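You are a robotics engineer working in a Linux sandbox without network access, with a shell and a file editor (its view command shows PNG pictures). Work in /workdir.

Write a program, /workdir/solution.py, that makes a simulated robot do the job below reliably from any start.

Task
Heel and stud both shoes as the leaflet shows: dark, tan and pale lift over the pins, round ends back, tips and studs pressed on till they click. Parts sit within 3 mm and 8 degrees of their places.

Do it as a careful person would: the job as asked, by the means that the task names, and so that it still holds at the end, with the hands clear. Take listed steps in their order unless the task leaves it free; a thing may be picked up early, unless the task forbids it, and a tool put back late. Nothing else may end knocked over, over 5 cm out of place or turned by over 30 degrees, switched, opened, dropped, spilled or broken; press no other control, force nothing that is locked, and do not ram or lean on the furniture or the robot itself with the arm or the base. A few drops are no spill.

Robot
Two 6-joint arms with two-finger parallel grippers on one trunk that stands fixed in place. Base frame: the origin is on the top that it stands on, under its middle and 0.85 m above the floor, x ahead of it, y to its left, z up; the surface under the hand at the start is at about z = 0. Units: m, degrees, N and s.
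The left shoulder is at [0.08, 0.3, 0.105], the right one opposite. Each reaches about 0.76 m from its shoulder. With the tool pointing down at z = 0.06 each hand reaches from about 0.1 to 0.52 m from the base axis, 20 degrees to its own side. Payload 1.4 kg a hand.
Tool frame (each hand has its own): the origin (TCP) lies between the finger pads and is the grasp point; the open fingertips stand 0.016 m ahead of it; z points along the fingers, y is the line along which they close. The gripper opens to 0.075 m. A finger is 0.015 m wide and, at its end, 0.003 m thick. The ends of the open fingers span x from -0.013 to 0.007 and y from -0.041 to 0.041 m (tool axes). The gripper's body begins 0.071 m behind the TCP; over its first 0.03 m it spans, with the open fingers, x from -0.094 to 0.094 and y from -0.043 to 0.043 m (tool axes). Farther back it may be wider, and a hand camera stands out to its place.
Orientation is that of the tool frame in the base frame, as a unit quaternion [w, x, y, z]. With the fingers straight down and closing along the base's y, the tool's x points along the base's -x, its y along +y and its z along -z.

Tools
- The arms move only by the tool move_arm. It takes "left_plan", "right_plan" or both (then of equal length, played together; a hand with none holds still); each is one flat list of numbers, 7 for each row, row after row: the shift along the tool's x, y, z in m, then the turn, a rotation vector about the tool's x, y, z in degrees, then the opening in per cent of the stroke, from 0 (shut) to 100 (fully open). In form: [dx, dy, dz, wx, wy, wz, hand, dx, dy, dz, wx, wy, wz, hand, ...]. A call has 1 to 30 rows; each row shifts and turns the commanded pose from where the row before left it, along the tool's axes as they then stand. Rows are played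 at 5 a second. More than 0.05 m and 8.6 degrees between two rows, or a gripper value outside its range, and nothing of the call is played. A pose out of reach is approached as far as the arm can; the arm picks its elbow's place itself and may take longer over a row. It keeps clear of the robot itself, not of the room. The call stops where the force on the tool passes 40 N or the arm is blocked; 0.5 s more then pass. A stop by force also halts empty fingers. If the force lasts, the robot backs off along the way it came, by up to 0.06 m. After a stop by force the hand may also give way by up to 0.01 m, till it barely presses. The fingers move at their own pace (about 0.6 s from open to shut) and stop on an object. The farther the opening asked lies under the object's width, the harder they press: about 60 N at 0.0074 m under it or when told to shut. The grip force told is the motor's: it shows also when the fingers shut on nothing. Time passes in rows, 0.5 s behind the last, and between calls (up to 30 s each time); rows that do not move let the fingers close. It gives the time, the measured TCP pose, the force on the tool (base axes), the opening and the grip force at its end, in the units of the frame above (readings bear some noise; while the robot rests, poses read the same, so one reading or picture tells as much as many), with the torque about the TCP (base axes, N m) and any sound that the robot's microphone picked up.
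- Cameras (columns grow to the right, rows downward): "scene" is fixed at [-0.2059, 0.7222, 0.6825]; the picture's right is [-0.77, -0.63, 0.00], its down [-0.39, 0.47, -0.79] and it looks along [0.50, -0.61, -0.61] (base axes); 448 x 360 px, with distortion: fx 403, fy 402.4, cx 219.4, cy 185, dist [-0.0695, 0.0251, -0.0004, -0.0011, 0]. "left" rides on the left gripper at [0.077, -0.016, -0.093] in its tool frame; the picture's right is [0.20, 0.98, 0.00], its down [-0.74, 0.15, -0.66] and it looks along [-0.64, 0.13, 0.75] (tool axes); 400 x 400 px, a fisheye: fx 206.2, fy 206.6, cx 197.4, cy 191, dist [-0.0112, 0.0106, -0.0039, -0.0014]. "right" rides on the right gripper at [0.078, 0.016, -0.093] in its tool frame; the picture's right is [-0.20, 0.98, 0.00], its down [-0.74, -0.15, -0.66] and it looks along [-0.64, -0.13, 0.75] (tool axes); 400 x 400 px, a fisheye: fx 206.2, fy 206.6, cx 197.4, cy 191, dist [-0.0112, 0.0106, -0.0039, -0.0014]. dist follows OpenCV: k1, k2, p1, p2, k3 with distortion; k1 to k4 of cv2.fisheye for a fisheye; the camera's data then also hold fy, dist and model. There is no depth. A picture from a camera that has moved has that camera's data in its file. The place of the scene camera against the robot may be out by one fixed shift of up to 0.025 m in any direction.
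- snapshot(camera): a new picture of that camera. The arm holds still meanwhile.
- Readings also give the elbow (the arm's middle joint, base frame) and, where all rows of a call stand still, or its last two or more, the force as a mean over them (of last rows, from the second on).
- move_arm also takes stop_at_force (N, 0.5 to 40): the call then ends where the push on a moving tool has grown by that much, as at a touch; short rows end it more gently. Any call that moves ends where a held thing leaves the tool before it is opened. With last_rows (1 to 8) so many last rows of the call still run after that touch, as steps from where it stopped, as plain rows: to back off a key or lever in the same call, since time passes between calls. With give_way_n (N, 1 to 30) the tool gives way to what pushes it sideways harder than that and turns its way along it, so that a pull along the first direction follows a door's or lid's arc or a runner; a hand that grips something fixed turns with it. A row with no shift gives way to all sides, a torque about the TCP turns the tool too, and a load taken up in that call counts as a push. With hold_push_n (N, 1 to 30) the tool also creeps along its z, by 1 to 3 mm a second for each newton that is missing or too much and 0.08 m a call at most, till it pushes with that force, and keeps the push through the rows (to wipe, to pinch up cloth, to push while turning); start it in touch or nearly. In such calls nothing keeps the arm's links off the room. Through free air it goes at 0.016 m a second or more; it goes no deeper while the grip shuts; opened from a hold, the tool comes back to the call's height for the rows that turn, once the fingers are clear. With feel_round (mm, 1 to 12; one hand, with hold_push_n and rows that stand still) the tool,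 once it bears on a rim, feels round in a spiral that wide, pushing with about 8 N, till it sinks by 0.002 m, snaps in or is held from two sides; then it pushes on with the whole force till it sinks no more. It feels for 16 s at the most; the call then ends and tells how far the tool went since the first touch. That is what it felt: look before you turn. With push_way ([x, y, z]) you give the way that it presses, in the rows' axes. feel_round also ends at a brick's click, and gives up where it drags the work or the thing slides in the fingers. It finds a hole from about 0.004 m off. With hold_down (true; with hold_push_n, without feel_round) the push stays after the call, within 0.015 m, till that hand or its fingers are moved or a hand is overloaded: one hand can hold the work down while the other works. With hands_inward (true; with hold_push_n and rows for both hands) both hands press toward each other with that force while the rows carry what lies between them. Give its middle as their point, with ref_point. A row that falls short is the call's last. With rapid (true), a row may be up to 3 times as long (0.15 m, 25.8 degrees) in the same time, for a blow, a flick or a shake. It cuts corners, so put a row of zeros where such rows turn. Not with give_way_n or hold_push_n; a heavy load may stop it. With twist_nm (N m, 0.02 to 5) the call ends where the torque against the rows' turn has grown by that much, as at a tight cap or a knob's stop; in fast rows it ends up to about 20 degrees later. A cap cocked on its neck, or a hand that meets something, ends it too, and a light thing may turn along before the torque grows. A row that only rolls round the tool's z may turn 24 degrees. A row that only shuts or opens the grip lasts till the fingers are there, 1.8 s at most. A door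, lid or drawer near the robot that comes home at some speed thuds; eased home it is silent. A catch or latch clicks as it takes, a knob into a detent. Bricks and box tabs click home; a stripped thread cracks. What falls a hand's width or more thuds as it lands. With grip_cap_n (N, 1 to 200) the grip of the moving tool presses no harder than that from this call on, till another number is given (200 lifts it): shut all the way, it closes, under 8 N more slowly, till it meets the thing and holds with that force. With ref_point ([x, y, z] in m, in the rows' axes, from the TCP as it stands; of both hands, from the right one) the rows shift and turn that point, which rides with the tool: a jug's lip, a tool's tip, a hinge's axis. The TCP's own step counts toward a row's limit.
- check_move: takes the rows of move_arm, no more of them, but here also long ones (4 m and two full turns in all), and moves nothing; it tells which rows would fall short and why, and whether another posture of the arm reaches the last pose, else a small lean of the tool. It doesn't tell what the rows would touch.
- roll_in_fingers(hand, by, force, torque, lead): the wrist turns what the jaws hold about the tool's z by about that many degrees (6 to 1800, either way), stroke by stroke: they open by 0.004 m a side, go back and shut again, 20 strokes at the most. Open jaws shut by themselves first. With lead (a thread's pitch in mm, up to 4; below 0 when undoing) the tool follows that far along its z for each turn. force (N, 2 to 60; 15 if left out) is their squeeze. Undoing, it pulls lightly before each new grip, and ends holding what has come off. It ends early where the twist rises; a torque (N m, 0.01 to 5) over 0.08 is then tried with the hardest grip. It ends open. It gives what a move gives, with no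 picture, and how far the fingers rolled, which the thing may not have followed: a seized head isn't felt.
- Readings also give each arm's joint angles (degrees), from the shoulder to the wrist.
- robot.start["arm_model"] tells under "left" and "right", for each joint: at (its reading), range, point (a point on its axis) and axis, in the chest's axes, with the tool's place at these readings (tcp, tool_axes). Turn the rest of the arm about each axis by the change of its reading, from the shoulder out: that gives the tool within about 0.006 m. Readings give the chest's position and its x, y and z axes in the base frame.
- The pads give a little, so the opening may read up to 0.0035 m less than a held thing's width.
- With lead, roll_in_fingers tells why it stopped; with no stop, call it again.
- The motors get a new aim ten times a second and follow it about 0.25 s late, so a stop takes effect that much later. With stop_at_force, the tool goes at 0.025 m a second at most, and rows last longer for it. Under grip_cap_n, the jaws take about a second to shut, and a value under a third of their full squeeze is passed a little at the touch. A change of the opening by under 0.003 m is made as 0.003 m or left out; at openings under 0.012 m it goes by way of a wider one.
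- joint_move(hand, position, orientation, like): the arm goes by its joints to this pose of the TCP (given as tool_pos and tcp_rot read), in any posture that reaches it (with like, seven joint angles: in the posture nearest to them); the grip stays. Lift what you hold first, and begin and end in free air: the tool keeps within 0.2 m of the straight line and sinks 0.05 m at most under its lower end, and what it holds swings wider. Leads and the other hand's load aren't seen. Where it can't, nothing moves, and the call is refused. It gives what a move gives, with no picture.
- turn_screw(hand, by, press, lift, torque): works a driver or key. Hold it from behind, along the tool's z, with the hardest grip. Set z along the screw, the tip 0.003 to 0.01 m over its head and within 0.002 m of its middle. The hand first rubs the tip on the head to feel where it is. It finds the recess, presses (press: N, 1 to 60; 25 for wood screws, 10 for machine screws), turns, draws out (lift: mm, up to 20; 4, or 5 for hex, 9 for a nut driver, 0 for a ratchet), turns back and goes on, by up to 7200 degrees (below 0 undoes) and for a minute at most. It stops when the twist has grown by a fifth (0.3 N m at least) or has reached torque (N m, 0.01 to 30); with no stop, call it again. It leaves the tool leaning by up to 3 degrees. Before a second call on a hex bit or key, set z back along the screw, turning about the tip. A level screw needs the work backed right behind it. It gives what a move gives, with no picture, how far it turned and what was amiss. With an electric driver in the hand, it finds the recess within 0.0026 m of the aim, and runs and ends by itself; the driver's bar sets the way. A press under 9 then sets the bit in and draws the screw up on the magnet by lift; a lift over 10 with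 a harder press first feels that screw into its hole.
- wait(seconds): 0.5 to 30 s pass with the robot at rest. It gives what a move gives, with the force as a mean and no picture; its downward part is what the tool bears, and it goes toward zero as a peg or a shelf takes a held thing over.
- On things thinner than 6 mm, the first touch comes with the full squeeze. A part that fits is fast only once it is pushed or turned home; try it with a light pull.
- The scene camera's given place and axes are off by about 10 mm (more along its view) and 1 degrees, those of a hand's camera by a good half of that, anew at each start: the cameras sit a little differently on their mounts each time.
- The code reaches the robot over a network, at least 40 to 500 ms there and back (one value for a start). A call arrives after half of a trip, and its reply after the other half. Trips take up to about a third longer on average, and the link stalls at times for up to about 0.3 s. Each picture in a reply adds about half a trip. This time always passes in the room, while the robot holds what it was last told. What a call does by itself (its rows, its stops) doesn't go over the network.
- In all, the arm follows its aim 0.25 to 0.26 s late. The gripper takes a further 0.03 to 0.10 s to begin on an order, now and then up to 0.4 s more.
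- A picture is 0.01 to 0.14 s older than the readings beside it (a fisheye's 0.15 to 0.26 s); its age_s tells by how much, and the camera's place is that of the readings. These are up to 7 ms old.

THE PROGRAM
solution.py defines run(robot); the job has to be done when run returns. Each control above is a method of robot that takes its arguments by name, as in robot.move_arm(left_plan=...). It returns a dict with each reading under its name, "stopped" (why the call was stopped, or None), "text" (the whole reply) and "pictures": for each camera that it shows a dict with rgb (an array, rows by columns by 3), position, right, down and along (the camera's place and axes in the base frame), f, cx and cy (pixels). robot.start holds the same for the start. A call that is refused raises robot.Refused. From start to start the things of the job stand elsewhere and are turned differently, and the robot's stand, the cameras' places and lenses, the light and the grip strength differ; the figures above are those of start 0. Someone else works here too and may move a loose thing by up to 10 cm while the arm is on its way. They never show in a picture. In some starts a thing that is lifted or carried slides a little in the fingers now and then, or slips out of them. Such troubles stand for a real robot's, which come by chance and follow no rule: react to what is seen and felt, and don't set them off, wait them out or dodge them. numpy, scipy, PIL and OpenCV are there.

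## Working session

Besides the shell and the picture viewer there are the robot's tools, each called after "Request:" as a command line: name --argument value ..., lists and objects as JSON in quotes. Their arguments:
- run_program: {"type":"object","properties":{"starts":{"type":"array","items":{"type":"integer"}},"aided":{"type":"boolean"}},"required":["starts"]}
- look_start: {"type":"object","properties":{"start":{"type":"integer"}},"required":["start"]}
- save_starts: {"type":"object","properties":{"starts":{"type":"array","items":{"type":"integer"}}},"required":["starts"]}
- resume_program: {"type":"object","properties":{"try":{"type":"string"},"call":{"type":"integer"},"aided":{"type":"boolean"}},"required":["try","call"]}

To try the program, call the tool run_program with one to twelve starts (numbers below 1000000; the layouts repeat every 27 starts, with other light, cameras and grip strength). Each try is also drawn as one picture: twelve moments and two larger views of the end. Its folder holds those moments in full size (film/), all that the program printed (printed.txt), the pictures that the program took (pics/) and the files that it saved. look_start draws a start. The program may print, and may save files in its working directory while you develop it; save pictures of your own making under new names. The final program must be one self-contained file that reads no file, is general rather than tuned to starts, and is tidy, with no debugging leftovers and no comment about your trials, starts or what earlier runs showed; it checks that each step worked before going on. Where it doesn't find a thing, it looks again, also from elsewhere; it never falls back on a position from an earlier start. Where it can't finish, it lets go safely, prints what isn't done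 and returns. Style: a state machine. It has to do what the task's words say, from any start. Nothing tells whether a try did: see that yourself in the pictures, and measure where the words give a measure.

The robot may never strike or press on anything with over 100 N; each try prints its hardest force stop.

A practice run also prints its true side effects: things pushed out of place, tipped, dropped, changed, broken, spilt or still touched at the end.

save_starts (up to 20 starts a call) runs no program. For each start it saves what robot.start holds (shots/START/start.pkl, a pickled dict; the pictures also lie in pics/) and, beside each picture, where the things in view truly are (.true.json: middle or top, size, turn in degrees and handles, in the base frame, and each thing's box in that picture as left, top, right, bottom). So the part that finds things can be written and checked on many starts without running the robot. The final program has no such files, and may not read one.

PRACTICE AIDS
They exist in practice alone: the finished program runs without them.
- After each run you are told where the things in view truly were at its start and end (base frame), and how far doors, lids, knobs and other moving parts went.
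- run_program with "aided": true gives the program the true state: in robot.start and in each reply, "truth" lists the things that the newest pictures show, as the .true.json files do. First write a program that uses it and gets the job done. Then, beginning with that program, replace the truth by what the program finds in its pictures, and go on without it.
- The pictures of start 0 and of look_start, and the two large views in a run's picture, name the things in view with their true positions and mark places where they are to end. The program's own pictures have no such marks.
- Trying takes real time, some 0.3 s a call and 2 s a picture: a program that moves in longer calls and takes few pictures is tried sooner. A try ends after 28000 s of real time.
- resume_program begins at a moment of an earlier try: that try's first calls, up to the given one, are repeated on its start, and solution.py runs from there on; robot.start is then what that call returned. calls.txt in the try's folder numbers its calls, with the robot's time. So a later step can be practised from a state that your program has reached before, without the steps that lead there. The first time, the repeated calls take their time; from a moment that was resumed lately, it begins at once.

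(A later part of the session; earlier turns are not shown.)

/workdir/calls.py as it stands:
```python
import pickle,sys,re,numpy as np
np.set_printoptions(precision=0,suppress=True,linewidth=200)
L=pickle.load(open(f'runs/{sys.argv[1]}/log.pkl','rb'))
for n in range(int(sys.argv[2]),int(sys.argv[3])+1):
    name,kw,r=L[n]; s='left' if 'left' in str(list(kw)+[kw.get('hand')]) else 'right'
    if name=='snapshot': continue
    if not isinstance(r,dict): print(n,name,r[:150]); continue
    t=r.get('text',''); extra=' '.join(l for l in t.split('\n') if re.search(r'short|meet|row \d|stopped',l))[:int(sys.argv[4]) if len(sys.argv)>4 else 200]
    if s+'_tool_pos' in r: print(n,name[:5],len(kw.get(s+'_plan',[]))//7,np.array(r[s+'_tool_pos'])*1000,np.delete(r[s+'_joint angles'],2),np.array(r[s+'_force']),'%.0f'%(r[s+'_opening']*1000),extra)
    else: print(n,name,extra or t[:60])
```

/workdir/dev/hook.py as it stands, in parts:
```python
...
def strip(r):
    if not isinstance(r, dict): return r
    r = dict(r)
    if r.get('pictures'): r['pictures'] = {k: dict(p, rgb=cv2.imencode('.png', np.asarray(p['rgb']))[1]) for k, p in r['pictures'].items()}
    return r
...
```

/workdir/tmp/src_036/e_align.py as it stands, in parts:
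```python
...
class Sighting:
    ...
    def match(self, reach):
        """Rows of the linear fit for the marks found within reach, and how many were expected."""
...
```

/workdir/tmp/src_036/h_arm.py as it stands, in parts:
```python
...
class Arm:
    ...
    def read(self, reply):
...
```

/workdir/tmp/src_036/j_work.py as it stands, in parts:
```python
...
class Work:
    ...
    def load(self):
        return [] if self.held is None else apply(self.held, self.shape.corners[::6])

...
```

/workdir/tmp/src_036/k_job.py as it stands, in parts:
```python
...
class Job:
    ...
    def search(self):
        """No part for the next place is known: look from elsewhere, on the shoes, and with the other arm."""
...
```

Request:
run_program --starts '[164,190,206,210,211,213,215,199,202,218,221,227]' --aided true

```text
start 164: the program ran to its end; ended at 1616 s after 1144 calls; force stops 0; side effects: none; picture: runs/036_start164/film.png
truly, at the start (base frame, m): shoe jack middle [0.278, 0.057, 0.07], turned -87.0 degrees; dark heel lift middle [0.174, 0.373, 0.005], turned -152.0 degrees; tan heel lift middle [0.361, 0.363, 0.013], turned -90.0 degrees; pale heel lift middle [0.446, 0.363, 0.013], turned -90.0 degrees; dark heel lift middle [0.36, 0.268, 0.013], turned -90.0 degrees; tan heel lift middle [0.445, 0.268, 0.013], turned -90.0 degrees; pale heel lift middle [0.278, 0.268, 0.013], turned -90.0 degrees; rubber heel tip middle [0.317, 0.458, 0.013], turned -90.0 degrees; sole stud middle [0.201, -0.213, 0.008], turned -152.0 degrees; sole stud middle [0.303, -0.252, 0.017], turned -89.0 degrees; sole stud middle [0.303, -0.208, 0.017], turned 94.0 degrees; sole stud middle [0.42, -0.327, 0.008], turned 107.0 degrees; rubber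 heel tip middle [0.407, 0.458, 0.013], turned -90.0 degrees; sole stud middle [0.407, -0.356, 0.008], turned -153.0 degrees; sole stud middle [0.218, -0.15, 0.008], turned 126.0 degrees; sole stud middle [0.317, -0.41, 0.01], turned -7.0 degrees
truly, at the end (base frame, m): shoe jack middle [0.278, 0.056, 0.07], turned -87.0 degrees; dark heel lift middle [0.194, -0.048, 0.11], turned -88.0 degrees; tan heel lift middle [0.195, -0.047, 0.12], turned -88.0 degrees; pale heel lift middle [0.196, -0.048, 0.13], turned -88.0 degrees; dark heel lift middle [0.186, 0.152, 0.11], turned -87.0 degrees; tan heel lift middle [0.186, 0.152, 0.12], turned -87.0 degrees; pale heel lift middle [0.187, 0.152, 0.13], turned -87.0 degrees; rubber heel tip middle [0.188, 0.152, 0.14], turned -87.0 degrees; sole stud middle [0.349, -0.058, 0.137], turned 161.0 degrees; sole stud middle [0.348, -0.022, 0.137], turned 147.0 degrees; sole stud middle [0.298, 0.136, 0.137], turned 160.0 degrees; sole stud middle [0.34, 0.141, 0.137], turned 171.0 degrees; rubber heel tip middle [0.197, -0.047, 0.14], turned -88.0 degrees; sole stud middle [0.306, -0.021, 0.137], turned 94.0 degrees; sole stud middle [0.338, 0.177, 0.137], turned 108.0 degrees; sole stud middle [0.317, -0.41, 0.01], turned -7.0 degrees
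truly, parts that move: eyelet press ram slides from 0 (shut) to 22 (open) mm: -0 at the start, -0 to -0 on the way, -0 at the end
Not done: stud on the right shoe
real 2073 robot 1616 cpu 240 {'search': 54, 'rethink': 3, 'forget': 3, 'grasp': 25, 'turn': 10, 'fit': 16, 'tap': 5, 'change_over': 3}

start 190: the program ran to its end; ended at 1172 s after 791 calls; force stops 1, the hardest at 74 N; side effects: none; picture: runs/036_start190/film.png
truly, at the start (base frame, m): shoe jack middle [0.234, 0.044, 0.07], turned -90.0 degrees; dark heel lift middle [0.22, 0.346, 0.013], turned 138.0 degrees; tan heel lift middle [0.311, 0.363, 0.013], turned -90.0 degrees; pale heel lift middle [0.408, 0.395, 0.013], turned 95.0 degrees; dark heel lift middle [0.309, 0.268, 0.013], turned -90.0 degrees; tan heel lift middle [0.394, 0.268, 0.013], turned -90.0 degrees; pale heel lift middle [0.228, 0.268, 0.013], turned -90.0 degrees; rubber heel tip middle [0.229, 0.462, 0.013], turned 77.0 degrees; sole stud middle [0.185, -0.285, 0.016], turned 68.0 degrees; sole stud middle [0.267, -0.299, 0.015], turned 11.0 degrees; rubber heel tip middle [0.312, 0.449, 0.013], turned 29.0 degrees; sole stud middle [0.318, -0.335, 0.016], turned 38.0 degrees; sole stud middle [0.253, -0.356, 0.016], turned 127.0 degrees; sole stud middle [0.385, -0.36, 0.008], turned -87.0 degrees; sole stud middle [0.322, -0.394, 0.008], turned -167.0 degrees; label printer print button middle [0.54, -0.305, 0.07], slid to -0.0 (shut 0.0, open 0.002)
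truly, at the end (base frame, m): shoe jack middle [0.234, 0.044, 0.07], turned -90.0 degrees; dark heel lift middle [0.145, -0.056, 0.11], turned -90.0 degrees; tan heel lift middle [0.146, -0.056, 0.12], turned -91.0 degrees; pale heel lift middle [0.147, -0.056, 0.13], turned -90.0 degrees; dark heel lift middle [0.146, 0.144, 0.11], turned -89.0 degrees; tan heel lift middle [0.148, 0.144, 0.12], turned -90.0 degrees; pale heel lift middle [0.148, 0.144, 0.13], turned -90.0 degrees; rubber heel tip middle [0.148, -0.056, 0.14], turned -90.0 degrees; rubber heel tip middle [0.149, 0.144, 0.14], turned -91.0 degrees; sole stud middle [0.301, 0.161, 0.137], turned 106.0 degrees; sole stud middle [0.259, 0.123, 0.137], turned -138.0 degrees; sole stud middle [0.301, 0.125, 0.137], turned -21.0 degrees; sole stud middle [0.259, 0.165, 0.137], turned -82.0 degrees; heel board middle [0.31, 0.363, 0.004], turned -90.0 degrees; stud board middle [0.255, -0.272, 0.009], turned -90.0 degrees; eyelet press ram middle [0.32, -0.48, 0.109], slid to -0.0 (shut 0.0, open 0.022)
truly, parts that move: label printer print button slides from 0 (shut) to 2 (open) mm: -0 at the start, -0 to -0 on the way, -0 at the end; label printer power switch turns from -7 (shut) to 7 (open) degrees: -7 at the start, -7 to -7 on the way, -7 at the end; eyelet press ram slides from 0 (shut) to 22 (open) mm: -0 at the start, -0 to -0 on the way, -0 at the end
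Both shoes are heeled and studded.
real 1627 robot 1172 cpu 134 {'rethink': 2, 'grasp': 25, 'turn': 8, 'fit': 17, 'tap': 1, 'lose': 1, 'recover': 1, 'change_over': 1}

start 206: the program ran to its end; ended at 950 s after 654 calls; force stops 0; side effects: none; picture: runs/036_start206/film.png
truly, at the start (base frame, m): shoe jack middle [0.234, 0.033, 0.07], turned -90.0 degrees; dark heel lift middle [0.198, 0.358, 0.013], turned 57.0 degrees; tan heel lift middle [0.311, 0.363, 0.013], turned -90.0 degrees; pale heel lift middle [0.396, 0.363, 0.013], turned -90.0 degrees; dark heel lift middle [0.31, 0.268, 0.013], turned -90.0 degrees; tan heel lift middle [0.395, 0.268, 0.013], turned -90.0 degrees; pale heel lift middle [0.228, 0.268, 0.013], turned -90.0 degrees; rubber heel tip middle [0.267, 0.458, 0.013], turned -90.0 degrees; sole stud middle [0.243, -0.257, 0.015], turned -111.0 degrees; sole stud middle [0.164, -0.191, 0.008], turned -93.0 degrees; sole stud middle [0.275, -0.396, 0.008], turned 32.0 degrees; rubber heel tip middle [0.357, 0.458, 0.013], turned -90.0 degrees; sole stud middle [0.38, -0.33, 0.008], turned 9.0 degrees; sole stud middle [0.316, -0.256, 0.016], turned -122.0 degrees; sole stud middle [0.129, -0.156, 0.008], turned 122.0 degrees; sole stud middle [0.255, -0.31, 0.016], turned 50.0 degrees
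truly, at the end (base frame, m): shoe jack middle [0.234, 0.032, 0.07], turned -90.0 degrees; dark heel lift middle [0.145, 0.131, 0.11], turned -89.0 degrees; tan heel lift middle [0.147, -0.068, 0.12], turned -90.0 degrees; pale heel lift middle [0.148, -0.068, 0.13], turned -89.0 degrees; dark heel lift middle [0.146, -0.068, 0.11], turned -90.0 degrees; tan heel lift middle [0.146, 0.131, 0.12], turned -90.0 degrees; pale heel lift middle [0.147, 0.132, 0.13], turned -89.0 degrees; rubber heel tip middle [0.149, -0.068, 0.14], turned -89.0 degrees; sole stud middle [0.3, 0.115, 0.137], turned -53.0 degrees; sole stud middle [0.259, -0.047, 0.137], turned -35.0 degrees; sole stud middle [0.259, -0.089, 0.137], turned 5.0 degrees; sole stud middle [0.258, 0.111, 0.137], turned 103.0 degrees; rubber heel tip middle [0.148, 0.132, 0.14], turned -89.0 degrees; sole stud middle [0.299, 0.151, 0.137], turned 77.0 degrees; sole stud middle [0.301, -0.049, 0.137], turned -66.0 degrees; sole stud middle [0.301, -0.085, 0.137], turned 146.0 degrees
truly, parts that move: eyelet press ram slides from 0 (shut) to 22 (open) mm: -0 at the start, -0 to -0 on the way, -0 at the end; label printer power switch turns from -7 (shut) to 7 (open) degrees: -7 at the start, -7 to -7 on the way, -7 at the end
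Both shoes are heeled and studded.
real 1419 robot 950 cpu 90 {'rethink': 1, 'forget': 1, 'grasp': 19, 'turn': 3, 'fit': 16, 'tap': 2, 'change_over': 1}

start 210: the program ran to its end; ended at 823 s after 603 calls; force stops 0; side effects: none; picture: runs/036_start210/film.png
truly, at the start (base frame, m): shoe jack middle [0.232, 0.045, 0.07], turned -92.0 degrees; dark heel lift middle [0.197, 0.361, 0.013], turned 124.0 degrees; tan heel lift middle [0.31, 0.363, 0.013], turned -90.0 degrees; pale heel lift middle [0.395, 0.363, 0.013], turned -90.0 degrees; dark heel lift middle [0.309, 0.268, 0.013], turned -90.0 degrees; tan heel lift middle [0.394, 0.268, 0.013], turned -90.0 degrees; pale heel lift middle [0.227, 0.268, 0.013], turned -90.0 degrees; rubber heel tip middle [0.223, 0.466, 0.013], turned -30.0 degrees; sole stud middle [0.251, -0.301, 0.015], turned 122.0 degrees; sole stud middle [0.252, -0.237, 0.016], turned 151.0 degrees; sole stud middle [0.167, -0.148, 0.008], turned -159.0 degrees; rubber heel tip middle [0.303, 0.453, 0.013], turned -64.0 degrees; sole stud middle [0.357, -0.182, 0.008], turned 3.0 degrees; sole stud middle [0.24, -0.408, 0.008], turned -46.0 degrees; sole stud middle [0.368, -0.321, 0.008], turned 145.0 degrees; sole stud middle [0.315, -0.291, 0.016], turned 8.0 degrees
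truly, at the end (base frame, m): shoe jack middle [0.233, 0.045, 0.07], turned -92.0 degrees; dark heel lift middle [0.142, -0.052, 0.11], turned -92.0 degrees; tan heel lift middle [0.143, -0.052, 0.12], turned -89.0 degrees; pale heel lift middle [0.143, -0.053, 0.13], turned -92.0 degrees; dark heel lift middle [0.147, 0.148, 0.11], turned -91.0 degrees; tan heel lift middle [0.148, 0.147, 0.12], turned -91.0 degrees; pale heel lift middle [0.149, 0.148, 0.13], turned -91.0 degrees; rubber heel tip middle [0.15, 0.147, 0.14], turned -90.0 degrees; sole stud middle [0.302, 0.161, 0.137], turned -168.0 degrees; sole stud middle [0.253, -0.076, 0.137], turned -159.0 degrees; sole stud middle [0.301, 0.125, 0.137], turned -155.0 degrees; rubber heel tip middle [0.144, -0.053, 0.14], turned -92.0 degrees; sole stud middle [0.26, 0.165, 0.137], turned 52.0 degrees; sole stud middle [0.259, 0.123, 0.137], turned 59.0 degrees; heel board middle [0.31, 0.363, 0.004], turned -90.0 degrees; stud board middle [0.255, -0.272, 0.009], turned -90.0 degrees
truly, parts that move: label printer print button slides from 0 (shut) to 2 (open) mm: -0 at the start, -0 to -0 on the way, -0 at the end; label printer power switch turns from -7 (shut) to 7 (open) degrees: -7 at the start, -7 to -7 on the way, -7 at the end; eyelet press ram slides from 0 (shut) to 22 (open) mm: -0 at the start, -0 to -0 on the way, -0 at the end
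Both shoes are heeled and studded.
real 1298 robot 823 cpu 93 {'rethink': 2, 'grasp': 17, 'turn': 1, 'fit': 16, 'tap': 4, 'recover': 1, 'change_over': 2}

start 211: the program ran to its end; ended at 1152 s after 780 calls; force stops 0; side effects: none; picture: runs/036_start211/film.png
truly, at the start (base frame, m): shoe jack middle [0.235, 0.058, 0.07], turned -90.0 degrees; tan heel lift middle [0.307, 0.351, 0.013], turned 151.0 degrees; pale heel lift middle [0.396, 0.363, 0.013], turned -90.0 degrees; dark heel lift middle [0.31, 0.268, 0.013], turned -90.0 degrees; tan heel lift middle [0.395, 0.268, 0.013], turned -90.0 degrees; pale heel lift middle [0.228, 0.268, 0.013], turned -90.0 degrees; rubber heel tip middle [0.267, 0.458, 0.013], turned -90.0 degrees; sole stud middle [0.182, -0.176, 0.016], turned 153.0 degrees; sole stud middle [0.248, -0.186, 0.016], turned -73.0 degrees; sole stud middle [0.382, -0.334, 0.008], turned -151.0 degrees; rubber heel tip middle [0.364, 0.438, 0.013], turned 44.0 degrees; sole stud middle [0.302, -0.397, 0.008], turned 76.0 degrees; sole stud middle [0.264, -0.144, 0.008], turned 16.0 degrees; sole stud middle [0.363, -0.155, 0.008], turned -72.0 degrees; sole stud middle [0.356, -0.382, 0.008], turned -5.0 degrees; label printer print button middle [0.54, -0.305, 0.07], slid to -0.0 (shut 0.0, open 0.002)
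truly, at the end (base frame, m): shoe jack middle [0.235, 0.058, 0.07], turned -90.0 degrees; dark heel lift middle [0.146, -0.042, 0.11], turned -90.0 degrees; tan heel lift middle [0.147, -0.043, 0.12], turned -90.0 degrees; pale heel lift middle [0.148, 0.157, 0.13], turned -90.0 degrees; dark heel lift middle [0.147, 0.158, 0.11], turned -90.0 degrees; tan heel lift middle [0.148, 0.158, 0.12], turned -90.0 degrees; pale heel lift middle [0.149, -0.042, 0.13], turned -90.0 degrees; rubber heel tip middle [0.149, -0.042, 0.14], turned -89.0 degrees; sole stud middle [0.259, -0.063, 0.137], turned -122.0 degrees; sole stud middle [0.301, 0.14, 0.137], turned -34.0 degrees; sole stud middle [0.301, -0.06, 0.137], turned -90.0 degrees; sole stud middle [0.259, 0.179, 0.137], turned -79.0 degrees; rubber heel tip middle [0.149, 0.158, 0.14], turned -90.0 degrees; sole stud middle [0.259, -0.021, 0.137], turned 136.0 degrees; sole stud middle [0.301, -0.024, 0.137], turned 61.0 degrees; sole stud middle [0.301, 0.176, 0.137], turned -38.0 degrees
truly, parts that move: label printer print button slides from 0 (shut) to 2 (open) mm: -0 at the start, -0 to -0 on the way, -0 at the end
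Both shoes are heeled and studded.
real 1679 robot 1152 cpu 109 {'rethink': 1, 'back_off': 1, 'grasp': 21, 'turn': 5, 'fit': 21, 'tap': 3, 'change_over': 1}

start 213: the program ran to its end; ended at 1038 s after 812 calls; force stops 0; side effects: none; picture: runs/036_start213/film.png
truly, at the start (base frame, m): shoe jack middle [0.283, 0.045, 0.07], turned -88.0 degrees; dark heel lift middle [0.233, 0.364, 0.013], turned 167.0 degrees; tan heel lift middle [0.185, 0.239, 0.005], turned -162.0 degrees; pale heel lift middle [0.445, 0.363, 0.013], turned -90.0 degrees; dark heel lift middle [0.236, 0.463, 0.013], turned -47.0 degrees; tan heel lift middle [0.444, 0.268, 0.013], turned -90.0 degrees; pale heel lift middle [0.277, 0.268, 0.013], turned -90.0 degrees; rubber heel tip middle [0.394, 0.438, 0.013], turned 98.0 degrees; sole stud middle [0.317, -0.176, 0.015], turned -132.0 degrees; sole stud middle [0.245, -0.284, 0.016], turned -116.0 degrees; sole stud middle [0.391, -0.41, 0.008], turned 148.0 degrees; rubber heel tip middle [0.342, 0.368, 0.013], turned 72.0 degrees; sole stud middle [0.3, -0.303, 0.016], turned 39.0 degrees; sole stud middle [0.307, -0.362, 0.016], turned -6.0 degrees; sole stud middle [0.189, -0.159, 0.008], turned 79.0 degrees; sole stud middle [0.381, -0.146, 0.008], turned -1.0 degrees
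truly, at the end (base frame, m): shoe jack middle [0.283, 0.045, 0.07], turned -88.0 degrees; dark heel lift middle [0.197, -0.058, 0.11], turned -88.0 degrees; tan heel lift middle [0.198, -0.057, 0.12], turned -88.0 degrees; pale heel lift middle [0.199, -0.058, 0.13], turned -88.0 degrees; dark heel lift middle [0.191, 0.142, 0.11], turned -87.0 degrees; tan heel lift middle [0.192, 0.142, 0.12], turned -87.0 degrees; pale heel lift middle [0.193, 0.142, 0.13], turned -88.0 degrees; rubber heel tip middle [0.2, -0.058, 0.14], turned -88.0 degrees; sole stud middle [0.352, -0.071, 0.137], turned 82.0 degrees; sole stud middle [0.305, 0.125, 0.137], turned -37.0 degrees; sole stud middle [0.311, -0.075, 0.137], turned -125.0 degrees; sole stud middle [0.351, -0.035, 0.137], turned -77.0 degrees; rubber heel tip middle [0.194, 0.142, 0.14], turned -88.0 degrees; sole stud middle [0.303, 0.167, 0.137], turned 109.0 degrees; sole stud middle [0.345, 0.165, 0.137], turned 71.0 degrees; sole stud middle [0.309, -0.033, 0.137], turned 50.0 degrees
truly, parts that move: eyelet press ram slides from 0 (shut) to 22 (open) mm: -0 at the start, -0 to -0 on the way, -0 at the end
Both shoes are heeled and studded.
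real 1602 robot 1038 cpu 113 {'back_off': 2, 'forget': 1, 'grasp': 23, 'turn': 7, 'fit': 20, 'tap': 3, 'change_over': 1}

start 215: the program ran to its end; ended at 1103 s after 674 calls; force stops 0; side effects: none; picture: runs/036_start215/film.png
truly, at the start (base frame, m): shoe jack middle [0.235, 0.058, 0.07], turned -90.0 degrees; dark heel lift middle [0.211, 0.379, 0.013], turned -95.0 degrees; tan heel lift middle [0.303, 0.343, 0.013], turned -105.0 degrees; pale heel lift middle [0.396, 0.363, 0.013], turned -90.0 degrees; dark heel lift middle [0.31, 0.268, 0.013], turned -90.0 degrees; tan heel lift middle [0.395, 0.268, 0.013], turned -90.0 degrees; pale heel lift middle [0.228, 0.268, 0.013], turned -90.0 degrees; rubber heel tip middle [0.267, 0.458, 0.013], turned -90.0 degrees; sole stud middle [0.159, -0.185, 0.008], turned -94.0 degrees; sole stud middle [0.257, -0.177, 0.016], turned -119.0 degrees; sole stud middle [0.197, -0.288, 0.015], turned -149.0 degrees; sole stud middle [0.236, -0.389, 0.008], turned -97.0 degrees; rubber heel tip middle [0.357, 0.458, 0.013], turned -90.0 degrees; sole stud middle [0.362, -0.304, 0.008], turned 8.0 degrees; sole stud middle [0.326, -0.196, 0.016], turned -6.0 degrees; sole stud middle [0.143, -0.15, 0.008], turned 13.0 degrees
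truly, at the end (base frame, m): shoe jack middle [0.235, 0.058, 0.07], turned -90.0 degrees; dark heel lift middle [0.146, -0.042, 0.11], turned -89.0 degrees; tan heel lift middle [0.147, -0.042, 0.12], turned -89.0 degrees; pale heel lift middle [0.148, 0.158, 0.13], turned -89.0 degrees; dark heel lift middle [0.146, 0.158, 0.11], turned -89.0 degrees; tan heel lift middle [0.148, 0.157, 0.12], turned -90.0 degrees; pale heel lift middle [0.148, -0.042, 0.13], turned -90.0 degrees; rubber heel tip middle [0.149, -0.042, 0.14], turned -90.0 degrees; sole stud middle [0.259, -0.021, 0.137], turned -142.0 degrees; sole stud middle [0.259, 0.179, 0.137], turned -82.0 degrees; sole stud middle [0.259, -0.063, 0.137], turned -27.0 degrees; sole stud middle [0.301, -0.024, 0.137], turned -7.0 degrees; rubber heel tip middle [0.149, 0.158, 0.14], turned -90.0 degrees; sole stud middle [0.259, 0.137, 0.137], turned 78.0 degrees; sole stud middle [0.301, 0.14, 0.137], turned 37.0 degrees; sole stud middle [0.301, -0.06, 0.137], turned -45.0 degrees
truly, parts that move: label printer print button slides from 0 (shut) to 2 (open) mm: -0 at the start, -0 to -0 on the way, -0 at the end; eyelet press ram slides from 0 (shut) to 22 (open) mm: -0 at the start, -0 to -0 on the way, -0 at the end
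Both shoes are heeled and studded.
real 1547 robot 1103 cpu 92 {'rethink': 1, 'grasp': 21, 'turn': 5, 'fit': 16, 'tap': 1, 'recover': 1, 'change_over': 1}

start 199: the program ran to its end; ended at 1321 s after 867 calls; force stops 0; side effects: none; picture: runs/036_start199/film.png
truly, at the start (base frame, m): shoe jack middle [0.232, 0.044, 0.07], turned -89.0 degrees; dark heel lift middle [0.195, 0.372, 0.013], turned -58.0 degrees; tan heel lift middle [0.31, 0.363, 0.013], turned -90.0 degrees; pale heel lift middle [0.395, 0.363, 0.013], turned -90.0 degrees; dark heel lift middle [0.309, 0.268, 0.013], turned -90.0 degrees; tan heel lift middle [0.389, 0.29, 0.013], turned -176.0 degrees; pale heel lift middle [0.228, 0.268, 0.013], turned -90.0 degrees; rubber heel tip middle [0.193, 0.472, 0.013], turned 173.0 degrees; sole stud middle [0.172, -0.169, 0.008], turned -126.0 degrees; sole stud middle [0.265, -0.278, 0.016], turned -50.0 degrees; sole stud middle [0.328, -0.25, 0.016], turned 28.0 degrees; rubber heel tip middle [0.37, 0.473, 0.013], turned 55.0 degrees; sole stud middle [0.379, -0.387, 0.008], turned 31.0 degrees; sole stud middle [0.295, -0.138, 0.008], turned -95.0 degrees; sole stud middle [0.364, -0.175, 0.008], turned 102.0 degrees; sole stud middle [0.315, -0.409, 0.01], turned 180.0 degrees
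truly, at the end (base frame, m): shoe jack middle [0.231, 0.044, 0.07], turned -89.0 degrees; dark heel lift middle [0.146, -0.058, 0.11], turned -89.0 degrees; tan heel lift middle [0.141, 0.142, 0.12], turned -86.0 degrees; pale heel lift middle [0.148, -0.059, 0.13], turned -89.0 degrees; dark heel lift middle [0.141, 0.142, 0.11], turned -91.0 degrees; tan heel lift middle [0.146, -0.059, 0.12], turned -89.0 degrees; pale heel lift middle [0.143, 0.142, 0.13], turned -87.0 degrees; rubber heel tip middle [0.148, -0.058, 0.14], turned -90.0 degrees; sole stud middle [0.299, -0.037, 0.137], turned -179.0 degrees; sole stud middle [0.254, 0.123, 0.137], turned 22.0 degrees; sole stud middle [0.253, 0.165, 0.137], turned 78.0 degrees; rubber heel tip middle [0.144, 0.142, 0.14], turned -90.0 degrees; sole stud middle [0.296, 0.127, 0.137], turned 110.0 degrees; sole stud middle [0.295, 0.163, 0.137], turned 136.0 degrees; heel board middle [0.31, 0.363, 0.004], turned -90.0 degrees; stud board middle [0.254, -0.272, 0.009], turned -90.0 degrees
truly, parts that move: label printer print button slides from 0 (shut) to 2 (open) mm: -0 at the start, -0 to -0 on the way, -0 at the end; label printer power switch turns from -7 (shut) to 7 (open) degrees: -7 at the start, -7 to -7 on the way, -7 at the end; eyelet press ram slides from 0 (shut) to 22 (open) mm: -0 at the start, -0 to -0 on the way, -0 at the end; parcel scale tare button slides from 0 (shut) to 2 (open) mm: -0 at the start, -0 to -0 on the way, -0 at the end
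Both shoes are heeled and studded.
real 1764 robot 1321 cpu 157 {'search': 4, 'back_off': 6, 'grasp': 26, 'turn': 10, 'fit': 16, 'tap': 2, 'change_over': 1}

start 202: the program ran to its end; ended at 1145 s after 997 calls; force stops 0; side effects: none; picture: runs/036_start202/film.png
truly, at the start (base frame, m): shoe jack middle [0.235, 0.058, 0.07], turned -90.0 degrees; dark heel lift middle [0.19, 0.356, 0.013], turned -139.0 degrees; tan heel lift middle [0.311, 0.363, 0.013], turned -90.0 degrees; pale heel lift middle [0.395, 0.363, 0.013], turned -90.0 degrees; dark heel lift middle [0.309, 0.268, 0.013], turned -90.0 degrees; tan heel lift middle [0.394, 0.268, 0.013], turned -90.0 degrees; pale heel lift middle [0.228, 0.268, 0.013], turned -90.0 degrees; rubber heel tip middle [0.276, 0.471, 0.013], turned -58.0 degrees; sole stud middle [0.171, -0.171, 0.008], turned 81.0 degrees; sole stud middle [0.164, -0.206, 0.008], turned 25.0 degrees; sole stud middle [0.252, -0.246, 0.017], turned 94.0 degrees; sole stud middle [0.367, -0.311, 0.008], turned 171.0 degrees; rubber heel tip middle [0.357, 0.458, 0.013], turned -90.0 degrees; sole stud middle [0.361, -0.249, 0.008], turned 150.0 degrees; sole stud middle [0.303, -0.142, 0.008], turned 124.0 degrees; sole stud middle [0.231, -0.401, 0.008], turned -24.0 degrees
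truly, at the end (base frame, m): shoe jack middle [0.235, 0.058, 0.07], turned -90.0 degrees; dark heel lift middle [0.146, -0.042, 0.11], turned -90.0 degrees; tan heel lift middle [0.148, -0.042, 0.12], turned -90.0 degrees; pale heel lift middle [0.149, 0.158, 0.13], turned -89.0 degrees; dark heel lift middle [0.147, 0.158, 0.11], turned -89.0 degrees; tan heel lift middle [0.147, 0.158, 0.12], turned -89.0 degrees; pale heel lift middle [0.149, -0.043, 0.13], turned -90.0 degrees; rubber heel tip middle [0.149, 0.158, 0.14], turned -89.0 degrees; sole stud middle [0.259, 0.179, 0.137], turned 142.0 degrees; sole stud middle [0.301, -0.024, 0.137], turned -52.0 degrees; sole stud middle [0.259, 0.137, 0.137], turned 146.0 degrees; sole stud middle [0.259, -0.063, 0.137], turned 137.0 degrees; rubber heel tip middle [0.149, -0.042, 0.14], turned -90.0 degrees; sole stud middle [0.259, -0.021, 0.137], turned -46.0 degrees; sole stud middle [0.301, 0.14, 0.137], turned 165.0 degrees; sole stud middle [0.301, 0.176, 0.137], turned 80.0 degrees
truly, parts that move: label printer print button slides from 0 (shut) to 2 (open) mm: -0 at the start, -0 to -0 on the way, -0 at the end; eyelet press ram slides from 0 (shut) to 22 (open) mm: -0 at the start, -0 to -0 on the way, -0 at the end; parcel scale tare button slides from 0 (shut) to 2 (open) mm: -0 at the start, -0 to -0 on the way, -0 at the end; label printer power switch turns from -7 (shut) to 7 (open) degrees: -7 at the start, -7 to -7 on the way, -7 at the end
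Both shoes are heeled and studded.
real 1723 robot 1145 cpu 159 {'rethink': 3, 'grasp': 29, 'turn': 13, 'fit': 21, 'tap': 3, 'change_over': 1}

start 218: the program ran to its end; ended at 1299 s after 1008 calls; force stops 0; side effects: none; picture: runs/036_start218/film.png
truly, at the start (base frame, m): shoe jack middle [0.278, 0.057, 0.07], turned -87.0 degrees; dark heel lift middle [0.174, 0.373, 0.005], turned -152.0 degrees; tan heel lift middle [0.361, 0.363, 0.013], turned -90.0 degrees; pale heel lift middle [0.446, 0.363, 0.013], turned -90.0 degrees; dark heel lift middle [0.36, 0.268, 0.013], turned -90.0 degrees; tan heel lift middle [0.445, 0.268, 0.013], turned -90.0 degrees; pale heel lift middle [0.278, 0.268, 0.013], turned -90.0 degrees; rubber heel tip middle [0.317, 0.458, 0.013], turned -90.0 degrees; sole stud middle [0.201, -0.213, 0.008], turned -152.0 degrees; sole stud middle [0.303, -0.252, 0.017], turned -89.0 degrees; sole stud middle [0.303, -0.208, 0.017], turned 94.0 degrees; sole stud middle [0.42, -0.327, 0.008], turned 107.0 degrees; rubber heel tip middle [0.407, 0.458, 0.013], turned -90.0 degrees; sole stud middle [0.407, -0.356, 0.008], turned -153.0 degrees; sole stud middle [0.218, -0.15, 0.008], turned 126.0 degrees; sole stud middle [0.317, -0.41, 0.01], turned -7.0 degrees
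truly, at the end (base frame, m): shoe jack middle [0.278, 0.056, 0.07], turned -87.0 degrees; dark heel lift middle [0.194, -0.047, 0.11], turned -87.0 degrees; tan heel lift middle [0.195, -0.048, 0.12], turned -87.0 degrees; pale heel lift middle [0.187, 0.152, 0.13], turned -87.0 degrees; dark heel lift middle [0.185, 0.152, 0.11], turned -87.0 degrees; tan heel lift middle [0.186, 0.152, 0.12], turned -86.0 degrees; pale heel lift middle [0.196, -0.048, 0.13], turned -87.0 degrees; rubber heel tip middle [0.197, -0.047, 0.14], turned -87.0 degrees; sole stud middle [0.306, -0.021, 0.137], turned 143.0 degrees; sole stud middle [0.298, 0.136, 0.137], turned -162.0 degrees; sole stud middle [0.348, -0.023, 0.137], turned -10.0 degrees; sole stud middle [0.339, 0.177, 0.137], turned 162.0 degrees; rubber heel tip middle [0.188, 0.152, 0.14], turned -87.0 degrees; sole stud middle [0.349, -0.058, 0.137], turned 103.0 degrees; sole stud middle [0.34, 0.142, 0.137], turned 106.0 degrees; sole stud middle [0.307, -0.063, 0.137], turned -36.0 degrees
Both shoes are heeled and studded.
real 1931 robot 1298 cpu 158 {'rethink': 5, 'grasp': 30, 'turn': 14, 'fit': 19, 'tap': 6, 'change_over': 1}

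start 221: the program ran to its end; ended at 853 s after 737 calls; force stops 0; side effects: none; picture: runs/036_start221/film.png
truly, at the start (base frame, m): shoe jack middle [0.235, 0.058, 0.07], turned -90.0 degrees; dark heel lift middle [0.128, 0.428, 0.005], turned -142.0 degrees; tan heel lift middle [0.269, 0.388, 0.013], turned -16.0 degrees; pale heel lift middle [0.409, 0.362, 0.013], turned 1.0 degrees; dark heel lift middle [0.31, 0.268, 0.013], turned -90.0 degrees; tan heel lift middle [0.395, 0.268, 0.013], turned -90.0 degrees; pale heel lift middle [0.228, 0.268, 0.013], turned -90.0 degrees; rubber heel tip middle [0.267, 0.458, 0.013], turned -90.0 degrees; sole stud middle [0.164, -0.19, 0.008], turned 3.0 degrees; sole stud middle [0.264, -0.225, 0.016], turned 127.0 degrees; sole stud middle [0.185, -0.284, 0.016], turned -84.0 degrees; sole stud middle [0.299, -0.136, 0.008], turned 158.0 degrees; rubber heel tip middle [0.357, 0.458, 0.013], turned -90.0 degrees; sole stud middle [0.381, -0.251, 0.008], turned -112.0 degrees; sole stud middle [0.322, -0.324, 0.017], turned 86.0 degrees; sole stud middle [0.352, -0.173, 0.008], turned -89.0 degrees
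truly, at the end (base frame, m): shoe jack middle [0.235, 0.058, 0.07], turned -90.0 degrees; dark heel lift middle [0.146, -0.042, 0.11], turned -90.0 degrees; tan heel lift middle [0.147, -0.042, 0.12], turned -89.0 degrees; pale heel lift middle [0.148, -0.042, 0.13], turned -90.0 degrees; rubber heel tip middle [0.149, -0.042, 0.14], turned -90.0 degrees; sole stud middle [0.301, 0.176, 0.137], turned 170.0 degrees; sole stud middle [0.259, -0.021, 0.137], turned 45.0 degrees; sole stud middle [0.259, 0.179, 0.137], turned -52.0 degrees; sole stud middle [0.301, 0.14, 0.137], turned -4.0 degrees; sole stud middle [0.259, 0.137, 0.137], turned -55.0 degrees; stud board middle [0.255, -0.272, 0.009], turned -90.0 degrees; heel board middle [0.31, 0.363, 0.004], turned -90.0 degrees; eyelet press ram middle [0.32, -0.48, 0.109], slid to -0.0 (shut 0.0, open 0.022); eyelet press lever middle [0.295, -0.48, 0.299], turned to -0.0 degrees (shut 0.0, open 50.0); shoe leaflet middle [0.55, 0.258, 0.133], turned -90.0 degrees; label printer power switch middle [0.54, -0.21, 0.073], turned to -7.0 degrees (shut -7.0, open 7.0)
truly, parts that move: knitting machine counter reset button slides from 0 (shut) to 2 (open) mm: -0 at the start, -0 to -0 on the way, -0 at the end; label printer power switch turns from -7 (shut) to 7 (open) degrees: -7 at the start, -7 to -7 on the way, -7 at the end; eyelet press ram slides from 0 (shut) to 22 (open) mm: -0 at the start, -0 to -0 on the way, -0 at the end; work table third drawer slides from 0 (shut) to 296 (open) mm: 0 at the start, 0 to 0 on the way, 0 at the end; parcel scale tare button slides from 0 (shut) to 2 (open) mm: -0 at the start, -0 to -0 on the way, -0 at the end; label printer print button slides from 0 (shut) to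 2 (open) mm: -0 at the start, -0 to -0 on the way, -0 at the end; eyelet press lever turns from 0 (shut) to 50 (open) degrees: -0 at the start, -0 to -0 on the way, -0 at the end
Both shoes are heeled and studded.
real 1322 robot 853 cpu 116 {'rethink': 1, 'grasp': 24, 'turn': 8, 'fit': 16, 'tap': 1, 'change_over': 1}

start 227: the program ran to its end; ended at 987 s after 818 calls; force stops 0; side effects: none; picture: runs/036_start227/film.png
truly, at the start (base frame, m): shoe jack middle [0.235, 0.058, 0.07], turned -90.0 degrees; dark heel lift middle [0.191, 0.349, 0.013], turned 23.0 degrees; tan heel lift middle [0.285, 0.349, 0.013], turned -68.0 degrees; pale heel lift middle [0.396, 0.363, 0.013], turned -90.0 degrees; dark heel lift middle [0.31, 0.268, 0.013], turned -90.0 degrees; tan heel lift middle [0.395, 0.268, 0.013], turned -90.0 degrees; pale heel lift middle [0.233, 0.255, 0.013], turned 15.0 degrees; rubber heel tip middle [0.267, 0.458, 0.013], turned -90.0 degrees; sole stud middle [0.165, -0.265, 0.009], turned 88.0 degrees; sole stud middle [0.243, -0.194, 0.015], turned 141.0 degrees; sole stud middle [0.262, -0.258, 0.016], turned 151.0 degrees; sole stud middle [0.358, -0.364, 0.008], turned -4.0 degrees; rubber heel tip middle [0.357, 0.458, 0.013], turned -90.0 degrees; sole stud middle [0.326, -0.32, 0.016], turned -7.0 degrees; sole stud middle [0.325, -0.15, 0.008], turned 3.0 degrees; sole stud middle [0.371, -0.318, 0.008], turned -123.0 degrees
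truly, at the end (base frame, m): shoe jack middle [0.235, 0.058, 0.07], turned -90.0 degrees; dark heel lift middle [0.146, -0.042, 0.11], turned -90.0 degrees; tan heel lift middle [0.147, -0.042, 0.12], turned -90.0 degrees; pale heel lift middle [0.148, -0.042, 0.13], turned -89.0 degrees; rubber heel tip middle [0.149, -0.042, 0.14], turned -90.0 degrees; sole stud middle [0.301, 0.14, 0.137], turned 75.0 degrees; sole stud middle [0.301, 0.176, 0.137], turned 62.0 degrees; sole stud middle [0.259, 0.179, 0.137], turned -49.0 degrees; sole stud middle [0.259, 0.137, 0.137], turned 72.0 degrees; heel board middle [0.31, 0.363, 0.004], turned -90.0 degrees; stud board middle [0.254, -0.272, 0.009], turned -90.0 degrees; eyelet press ram middle [0.32, -0.48, 0.109], slid to -0.0 (shut 0.0, open 0.022); eyelet press lever middle [0.295, -0.48, 0.299], turned to -0.0 degrees (shut 0.0, open 50.0); shoe leaflet middle [0.55, 0.258, 0.133], turned -90.0 degrees; label printer power switch middle [0.54, -0.21, 0.073], turned to -7.0 degrees (shut -7.0, open 7.0); ball of yarn middle [0.23, 0.58, 0.03], turned 90.0 degrees
truly, parts that move: eyelet press ram slides from 0 (shut) to 22 (open) mm: -0 at the start, -0 to -0 on the way, -0 at the end; eyelet press lever turns from 0 (shut) to 50 (open) degrees: -0 at the start, -0 to -0 on the way, -0 at the end; label printer power switch turns from -7 (shut) to 7 (open) degrees: -7 at the start, -7 to -7 on the way, -7 at the end
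Both shoes are heeled and studded.
real 1511 robot 987 cpu 128 {'rethink': 4, 'back_off': 5, 'grasp': 23, 'turn': 7, 'fit': 17, 'tap': 2, 'recover': 1, 'change_over': 1}
```

```bash
cd /workdir; python3 score.py 036 | cut -c1-150; grep -E "stock|^CHANGE|^REACH|^FORGET|plan " runs/036_start164/verbose.txt | awk '/CHANGE/{c++} c>=1' | grep -E "stock|CHANGE|FORGET" | cut -c1-200 | sed -n '2,8p;18,40p'
```

```text
036_start164 net 9 ('missing 1', [])
036_start190 net 10 OK
036_start199 net 10 ('missing 0', [(('stud', -1, 25, -1), [-1.1, -0.6, 1.0], 4)])
036_start202 net 10 OK
036_start206 net 10 OK
036_start210 net 10 OK
036_start211 net 10 ('missing 1', [])
036_start213 net 10 OK
036_start215 net 10 OK
036_start218 net 10 OK
036_start221 net 10 OK
036_start227 net 10 OK
Counter({"'snap'": 121, "'pop'": 2})
Counter({'stopped in row 4 (right hand): the arm was blocked (hand on something outside); the commanded pose is now the measured one': 8, 'stopped in 
   stock #317 st(207,-150|0)x1 st(297,-205|90)x1 st(297,-250|90)x1? st(191,-212|0)x1 st(373,-401|42)x1?^
   stock #321 st(207,-150|0)x1 st(297,-206|90)x2 st(297,-250|90)x2 st(191,-215|0)x2 st(374,-402|42)x2?
   stock #325 st(207,-150|0)x1 st(298,-206|90)x3 st(298,-250|90)x3 st(191,-215|0)x2 st(374,-401|42)x3? st(84,-384|42)x1?^
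   stock #329 st(207,-150|0)x1 st(297,-206|90)x3 st(298,-250|90)x3 st(191,-215|0)x2 st(373,-400|0)x3 st(84,-384|42)x1?^ st(410,-324|0)x1? st(399,-353|180)x1?^ st(505,-309|90)x1?^
   stock #335 st(207,-150|0)x2 st(297,-206|90)x3 st(298,-250|90)x3 st(191,-215|0)x3 st(373,-400|0)x3 st(84,-384|42)x1?^ st(410,-324|0)x1? st(399,-353|180)x1?^ st(505,-309|90)x1?^
   stock #344 st(207,-150|0)x3 st(297,-206|90)x3 st(298,-250|90)x3 st(373,-400|0)x3 st(84,-384|42)x1?^ st(410,-324|0)x1? st(399,-353|180)x1?^ st(505,-309|90)x1?^ st(191,-213|180)x3
   stock #376 st(297,-206|90)x3 st(298,-250|90)x3 st(373,-400|0)x3 st(84,-384|42)x1?^ st(410,-324|0)x1? st(400,-355|180)x2 st(505,-309|90)x1?^ st(191,-213|180)x3
   stock #656 st(84,-384|42)x1?^ st(193,-212|180)x3 st(308,-405|0)x2?^ st(372,-418|0)x1?^ st(347,-418|42)x1?^ st(304,-417|42)x1?^ st(408,-221|90)x3
   stock #679 st(84,-384|42)x1?^ st(193,-212|180)x3 st(308,-405|0)x2?^ st(372,-418|0)x1?^ st(347,-418|42)x1?^ st(304,-417|42)x1?^ st(410,-223|42)x3 st(511,-306|90)x1?^
   stock #720 st(84,-384|42)x1?^ st(195,-209|180)x3 st(308,-405|0)x2?^ st(372,-418|0)x1?^ st(347,-418|42)x1?^ st(304,-417|42)x1?^ st(511,-306|90)x1?^
   stock #748 st(84,-384|42)x1?^ st(308,-405|0)x2?^ st(372,-418|0)x1?^ st(347,-418|42)x1?^ st(304,-417|42)x1?^ st(511,-306|90)x1?^ st(168,-143|90)x3
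   stock #769 st(84,-384|42)x1?^ st(308,-405|0)x2?^ st(372,-418|0)x1?^ st(347,-418|42)x1?^ st(304,-417|42)x1?^ st(511,-306|90)x1?^ st(171,-143|42)x3
   stock #809 st(84,-384|42)x1?^ st(312,-408|0)x3? st(510,-307|90)x2?
   stock #813 st(312,-408|0)x2? st(510,-307|90)x2?
   stock #817 st(312,-408|0)x1? st(510,-307|90)x2?
   stock #821 st(312,-408|0)x1? st(510,-307|90)x2?
   stock #825 st(312,-408|0)x1? st(510,-307|90)x2?
   stock #829 st(312,-408|0)x1? st(510,-307|90)x2?
   stock #833 st(312,-408|0)x1? st(510,-307|90)x1?
   stock #837 st(312,-408|0)x1? st(510,-307|90)x1?
   stock #841 st(312,-408|0)x1? st(510,-307|90)x1?
   stock #845 st(312,-408|0)x1? st(510,-307|90)x1? st(206,-75|90)x1?
   stock #849 st(312,-408|0)x1? st(510,-307|90)x1?
   stock #853 st(312,-408|0)x1? st(510,-307|90)x1?
   stock #869 st(312,-408|0)x1? st(510,-307|90)x1?
   stock #873 st(312,-408|0)x1? st(510,-307|90)x1? st(516,169|0)x1?^
   stock #877 st(312,-408|0)x1? st(510,-307|90)x1? st(516,169|0)x1?^
   stock #881 st(510,-307|90)x1? st(516,169|0)x1?^
   stock #885 st(510,-307|90)x1? st(516,169|0)x1?^
   stock #889 st(516,169|0)x1?^
```

```bash
cd /workdir && grep -n -B12 -A14 "STOPPED" runs/036_start190/verbose.txt | cut -c1-190 | head -60
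```

```text
33-   in_place True 0.69/41/h0/s0.8 #54 | err [-0.6 -0.1  0. ] tilt 0/0 dyaw 0
34-ADVANCE t=78 call=54 todo=16
35-CHOOSE t=78 call=54 todo=15
36-REACH t=78 call=54 todo=15
37-   plan dark lift [219.  346.8  13.8] 34:180/20
38-   WAY 28 cpu 2.7 [143.3 150.  148.1] [212.2 339.3  82.6]
39-   stock #59 da(218,347|-132)x3 pa(225,269|-0)x3 ta(310,364|-0)x3 ti(311,450|119)x3 ti(228,464|167)x3 ta(394,268|-1)x3 pa(407,396|-175)x3
40-   locate True 1.00/59/h2/s0.1 #59 [217.9 346.8  13. ] off [ 1.1 -1.4 54.4] | err [-2.7 -0.9  0. ] tilt 1/0 dyaw 0
41-CLOSE_IN t=90 call=59 todo=15
42-   locate True 1.00/59/h2/s1.1 #61 [218.1 347.1  12.6] off [-1.7 -0.2 17.5] | err [-2.5 -0.4 -0.4] tilt 1/0 dyaw 0
43-   locate True 1.00/59/h2/s0.4 #63 [218.2 347.1  12.6] off [-0.1  0.1 -0.9] | err [-2.4 -0.5 -0.4] tilt 1/0 dyaw 0
44-GRASP t=95 call=63 todo=15
45:   STOPPED move_arm stopped in row 5 (left hand): the held thing left the tool; the commanded pose is now the measured one
46-   RAISE stopped in row 5 (left hand): the held thing left the tool; the commanded pose is now the measured one
47-RECOVER t=100 call=65 todo=15
48-LOSE t=101 call=66 todo=15
49-VERIFY t=104 call=68 todo=15
50-INSPECT t=104 call=68 todo=15
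51-   find_jack True 0.93/68/h5/s0.4 [232.3  45.5   0. ]
52-   jack True 0.96/81/h4/s1.0 #76
53-   jack True 0.88/59/h7/s0.9 #80
54-   jack True 0.96/46/h4/s0.9 #84
55-   in_place False 0.05/3/h0/s0.6 #84 | err [ -75.9 -400.1   97. ] tilt 0/0 dyaw 132
56-   stock #84 pa(225,269|-0)x3 ta(310,364|-0)x3 ti(311,450|119)x3 ti(228,464|167)x3 ta(394,268|-1)x3 pa(407,396|-175)x3
57-   askew 0.27/15/h0/s3.6 0.13/7/h0/s3.4 []
58-SURVEY t=127 call=84 todo=15
59-   stock #88 pa(228,270|-1)x3 ta(310,364|-0)x3 ti(311,450|119)x3 ti(228,464|167)x3 ta(394,268|-1)x3 pa(407,396|-175)x3 da(217,347|-132)x1
--
649-ROUTE t=1129 call=762 todo=1
650-   measure True o15 #763 open 16.8 [ 1.1  0.2 12.6] slant 30
651-CARRY t=1129 call=763 todo=1
652-   measure True o16 #767 open 17.7 [ 1.2  0.3 12.7] slant 28
653-   jack True 0.80/65/h1/s0.7 #767 held at [-1.5  0.9 18.3] | err [ 1.1  1.7 -0.9] tilt 16/20
654-FIT t=1136 call=767 todo=1
655-   measure True o17 #769 open 17.7 [ 1.1  0.4 12.7] slant 28
656-   jack True 0.78/62/h1/s0.8 #769 held at [ 1.1  2.1 12.2] | err [ 1.7  1.9 -1. ] tilt 16/19
657-   measure True o17 #773 open 17.5 [ 0.8  0.5 12.6] slant 30
658-   jack True 0.94/75/h0/s1.2 #773 held at [-0.8  1.5  0.8] | err [ 1.2  1.6 -1.5] tilt 1/11
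659-   thread True [0. 0.] [-0.8  1.5  0.8] | err [ 1.2  1.6 -1.5] tilt 1/11
660-SEAT t=1148 call=773 todo=1
661:   STOPPED move_arm stopped in row 3 (right hand): the force on the tool passed its limit at 74 N (the readings are from after the stop); the commanded pose is now the measured one
662-   RAISE stopped in row 3 (right hand): the force on the tool passed its limit at 74 N (the readings are from after the stop); the commanded pose is now the measured one
663-   press (27,) [ 3.  -1.1  0.6 -0.6 -1.1 -0. ] [0.7, -1.2, 15.2]
664-VERIFY t=1156 call=778 todo=1
665-   jack True 0.92/73/h0/s1.0 #779
666-   in_place True o36 #779 | err [ 1.   0.1 -1.4] tilt 0/0
667-TAP t=1156 call=779 todo=1
668-   jack True 0.92/71/h0/s0.7 #783
669-   HEARD snap call 785
670-   press (30,) [-0.4 -1.3 -2.5 -0.5  0.3  0. ] [0.9, 0.1, 14.6]
671-VERIFY t=1168 call=787 todo=1
672-   jack True 0.92/70/h0/s1.3 #788
673-   in_place True o36 #788 | err [ 1.   0.1 -0.4] tilt 0/0
674-ADVANCE t=1168 call=788 todo=1
675-FINISH t=1168 call=788 todo=0
```

```bash
cd /workdir && python3 calls.py 036_start190 770 788 200; python3 - <<'P'
import pickle,numpy as np,glob
L=pickle.load(open('/workdir/runs/036_start190/log.pkl','rb'))
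for n in (774,775,776):
    a,k,r=L[n]; print(n,np.round(np.array(k['right_plan']).reshape(-1,7)*[1000,1000,1000,1,1,1,1],1).tolist(), r['right_force'], r['right_joint angles'], r['right_grasp_force']); 
print(L[776][2]['text'][:600])
# all force stops and blocks in 030..036
import re
for d in sorted(glob.glob('/workdir/runs/03[2-6]_*')):
    t=open(d+'/verbose.txt').read().split('\n'); state=''
    for i,l in enumerate(t):
        if re.match('[A-Z_]+ t=',l): state=l
        if 'STOPPED' in l and ('force' in l): print(d[-13:],state,re.search(r'row \d+',l)[0],re.search(r'at \d+ N',l)[0])
import collections
c=collections.Counter()
for d in sorted(glob.glob('/workdir/runs/03[4-6]_*')):
    t=open(d+'/verbose.txt').read().split('\n'); state=''
    for i,l in enumerate(t):
        if re.match('[A-Z_]+ t=',l): state=l.split()[0]
        if 'STOPPED' in l and 'blocked' in l: c[d[-13:-8].strip('/_s'),state]+=1
print(c)
P
```

```text
770 move_ 6 [253. -82. 156.] [ 47. -26. 125.  37.  88.   3.] [0. 1. 6.] 18 
771 move_ 13 [247. -85. 152.] [ 47. -27. 127.  36.  87.   2.] [4. 5. 0.] 18 
772 move_ 14 [252. -80. 152.] [ 47. -14. 113.  51.  88.   2.] [-2. -2.  2.] 18 
774 move_ 3 [250. -82. 150.] [ 48. -13. 113.  51.  88.   2.] [ 1. -1. 15.] 18 
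775 move_ 3 [256. -82. 153.] [ 47. -14. 113.  51.  89.   2.] [ 0. -1.  1.] 16 stopped in row 3 (right hand): the force on the tool passed its limit at 74 N (the readings are from after the stop); the commanded pose is now the measured one
776 move_ 1 [256. -82. 153.] [ 47. -14. 112.  51.  89.   2.] [-0. -2.  0.] 26 
777 move_ 5 [254. -84. 175.] [ 47. -12. 106.  57.  89.   2.] [-2. -3. -3.] 26 
778 joint 0 [255. -83. 176.] [ 47. -12. 106.  57.  89.   2.] [-1.  0. -0.] 26 
780 move_ 2 [254. -80. 177.] [ 47. -15. 109.  53.  88.   2.] [5. 2. 3.] 26 
781 joint 0 [254. -80. 177.] [ 47. -15. 109.  53.  88.   2.] [3. 2. 3.] 26 
782 move_ 1 [254. -80. 177.] [ 47. -15. 109.  53.  88.   2.] [2. 1. 2.] 0 
784 move_ 7 [254. -81. 163.] [ 47. -16. 114.  49.  88.   2.] [1. 1. 5.] 0 
785 move_ 6 [252. -83. 156.] [ 47. -16. 114.  50.  88.   2.] [ 1.  0. 15.] 0 
786 move_ 2 [254. -82. 161.] [ 47. -16. 114.  49.  88.   2.] [-4. -1.  6.] 0 
787 move_ 5 [252. -81. 188.] [ 47. -15. 107.  55.  88.   2.] [-2. -3. -4.] 30 
774 [[11.6, -1.1, 4.5, 0.4, 2.8, -0.0, 0.0], [11.4, -1.1, 4.5, 0.4, 2.8, -0.0, 0.0], [11.3, -1.0, 4.4, 0.4, 2.8, -0.0, 0.0]] [0.7, -1.2, 15.2] [47.5, -13.4, 0.0, 112.8, 51.4, 88.3, 2.1] 57.8
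775 [[10.1, -0.8, 3.1, 0.2, 2.6, 0.0, 0.0], [9.9, -0.8, 3.1, 0.2, 2.6, 0.0, 0.0], [9.8, -0.8, 3.0, 0.2, 2.6, 0.0, 0.0]] [0.4, -0.9, 1.4] [47.2, -13.5, 0.0, 112.6, 50.6, 88.9, 1.8] 58.3
776 [[0.0, 0.0, 0.0, 0.0, 0.0, 0.0, 36.0]] [-0.1, -1.8, 0.5] [47.2, -13.5, 0.0, 112.5, 50.6, 89.3, 1.8] 0.0
clock: 1152.6
left_tool_pos: [0.3015, 0.3213, 0.148]
left_tcp_rot: [0.126, 0.013, 0.992, 0.009]
left_force: [0.3, -0.7, 0.4]
left_mean force: [0.37, -0.06, 0.01]
left_moment: [0.02, -0.02, 0.03]
left_opening: 0.0605
left_grasp_force: 0.1
left_joint angles: [-4.2, -10.0, 0.0, 107.7, 67.9, 89.7, -5.7]
left_elbow: [0.0341, 0.2979, 0.365]
right_tool_pos: [0.2565, -0.0823, 0.153]
right_tcp_rot: [0.236, -0.374, 0.89, 0.114]
right_force: [-0.1, -1.8, 0.5]
right_mean force: [-0.62, -2.46, 0.14]
right_moment: [0.03, -0.06, -0.03]
right_opening: 0.0265
right_grasp_force: 0.0
right_joint angles: [47.2, -
/032_start100 FIT t=1013 call=889 todo=1 row 13 at 40 N
/036_start190 SEAT t=1148 call=773 todo=1 row 3 at 74 N
Counter({('036', 'SEAT'): 8, ('035', 'SEAT'): 7, ('034', 'SEAT'): 2})
```

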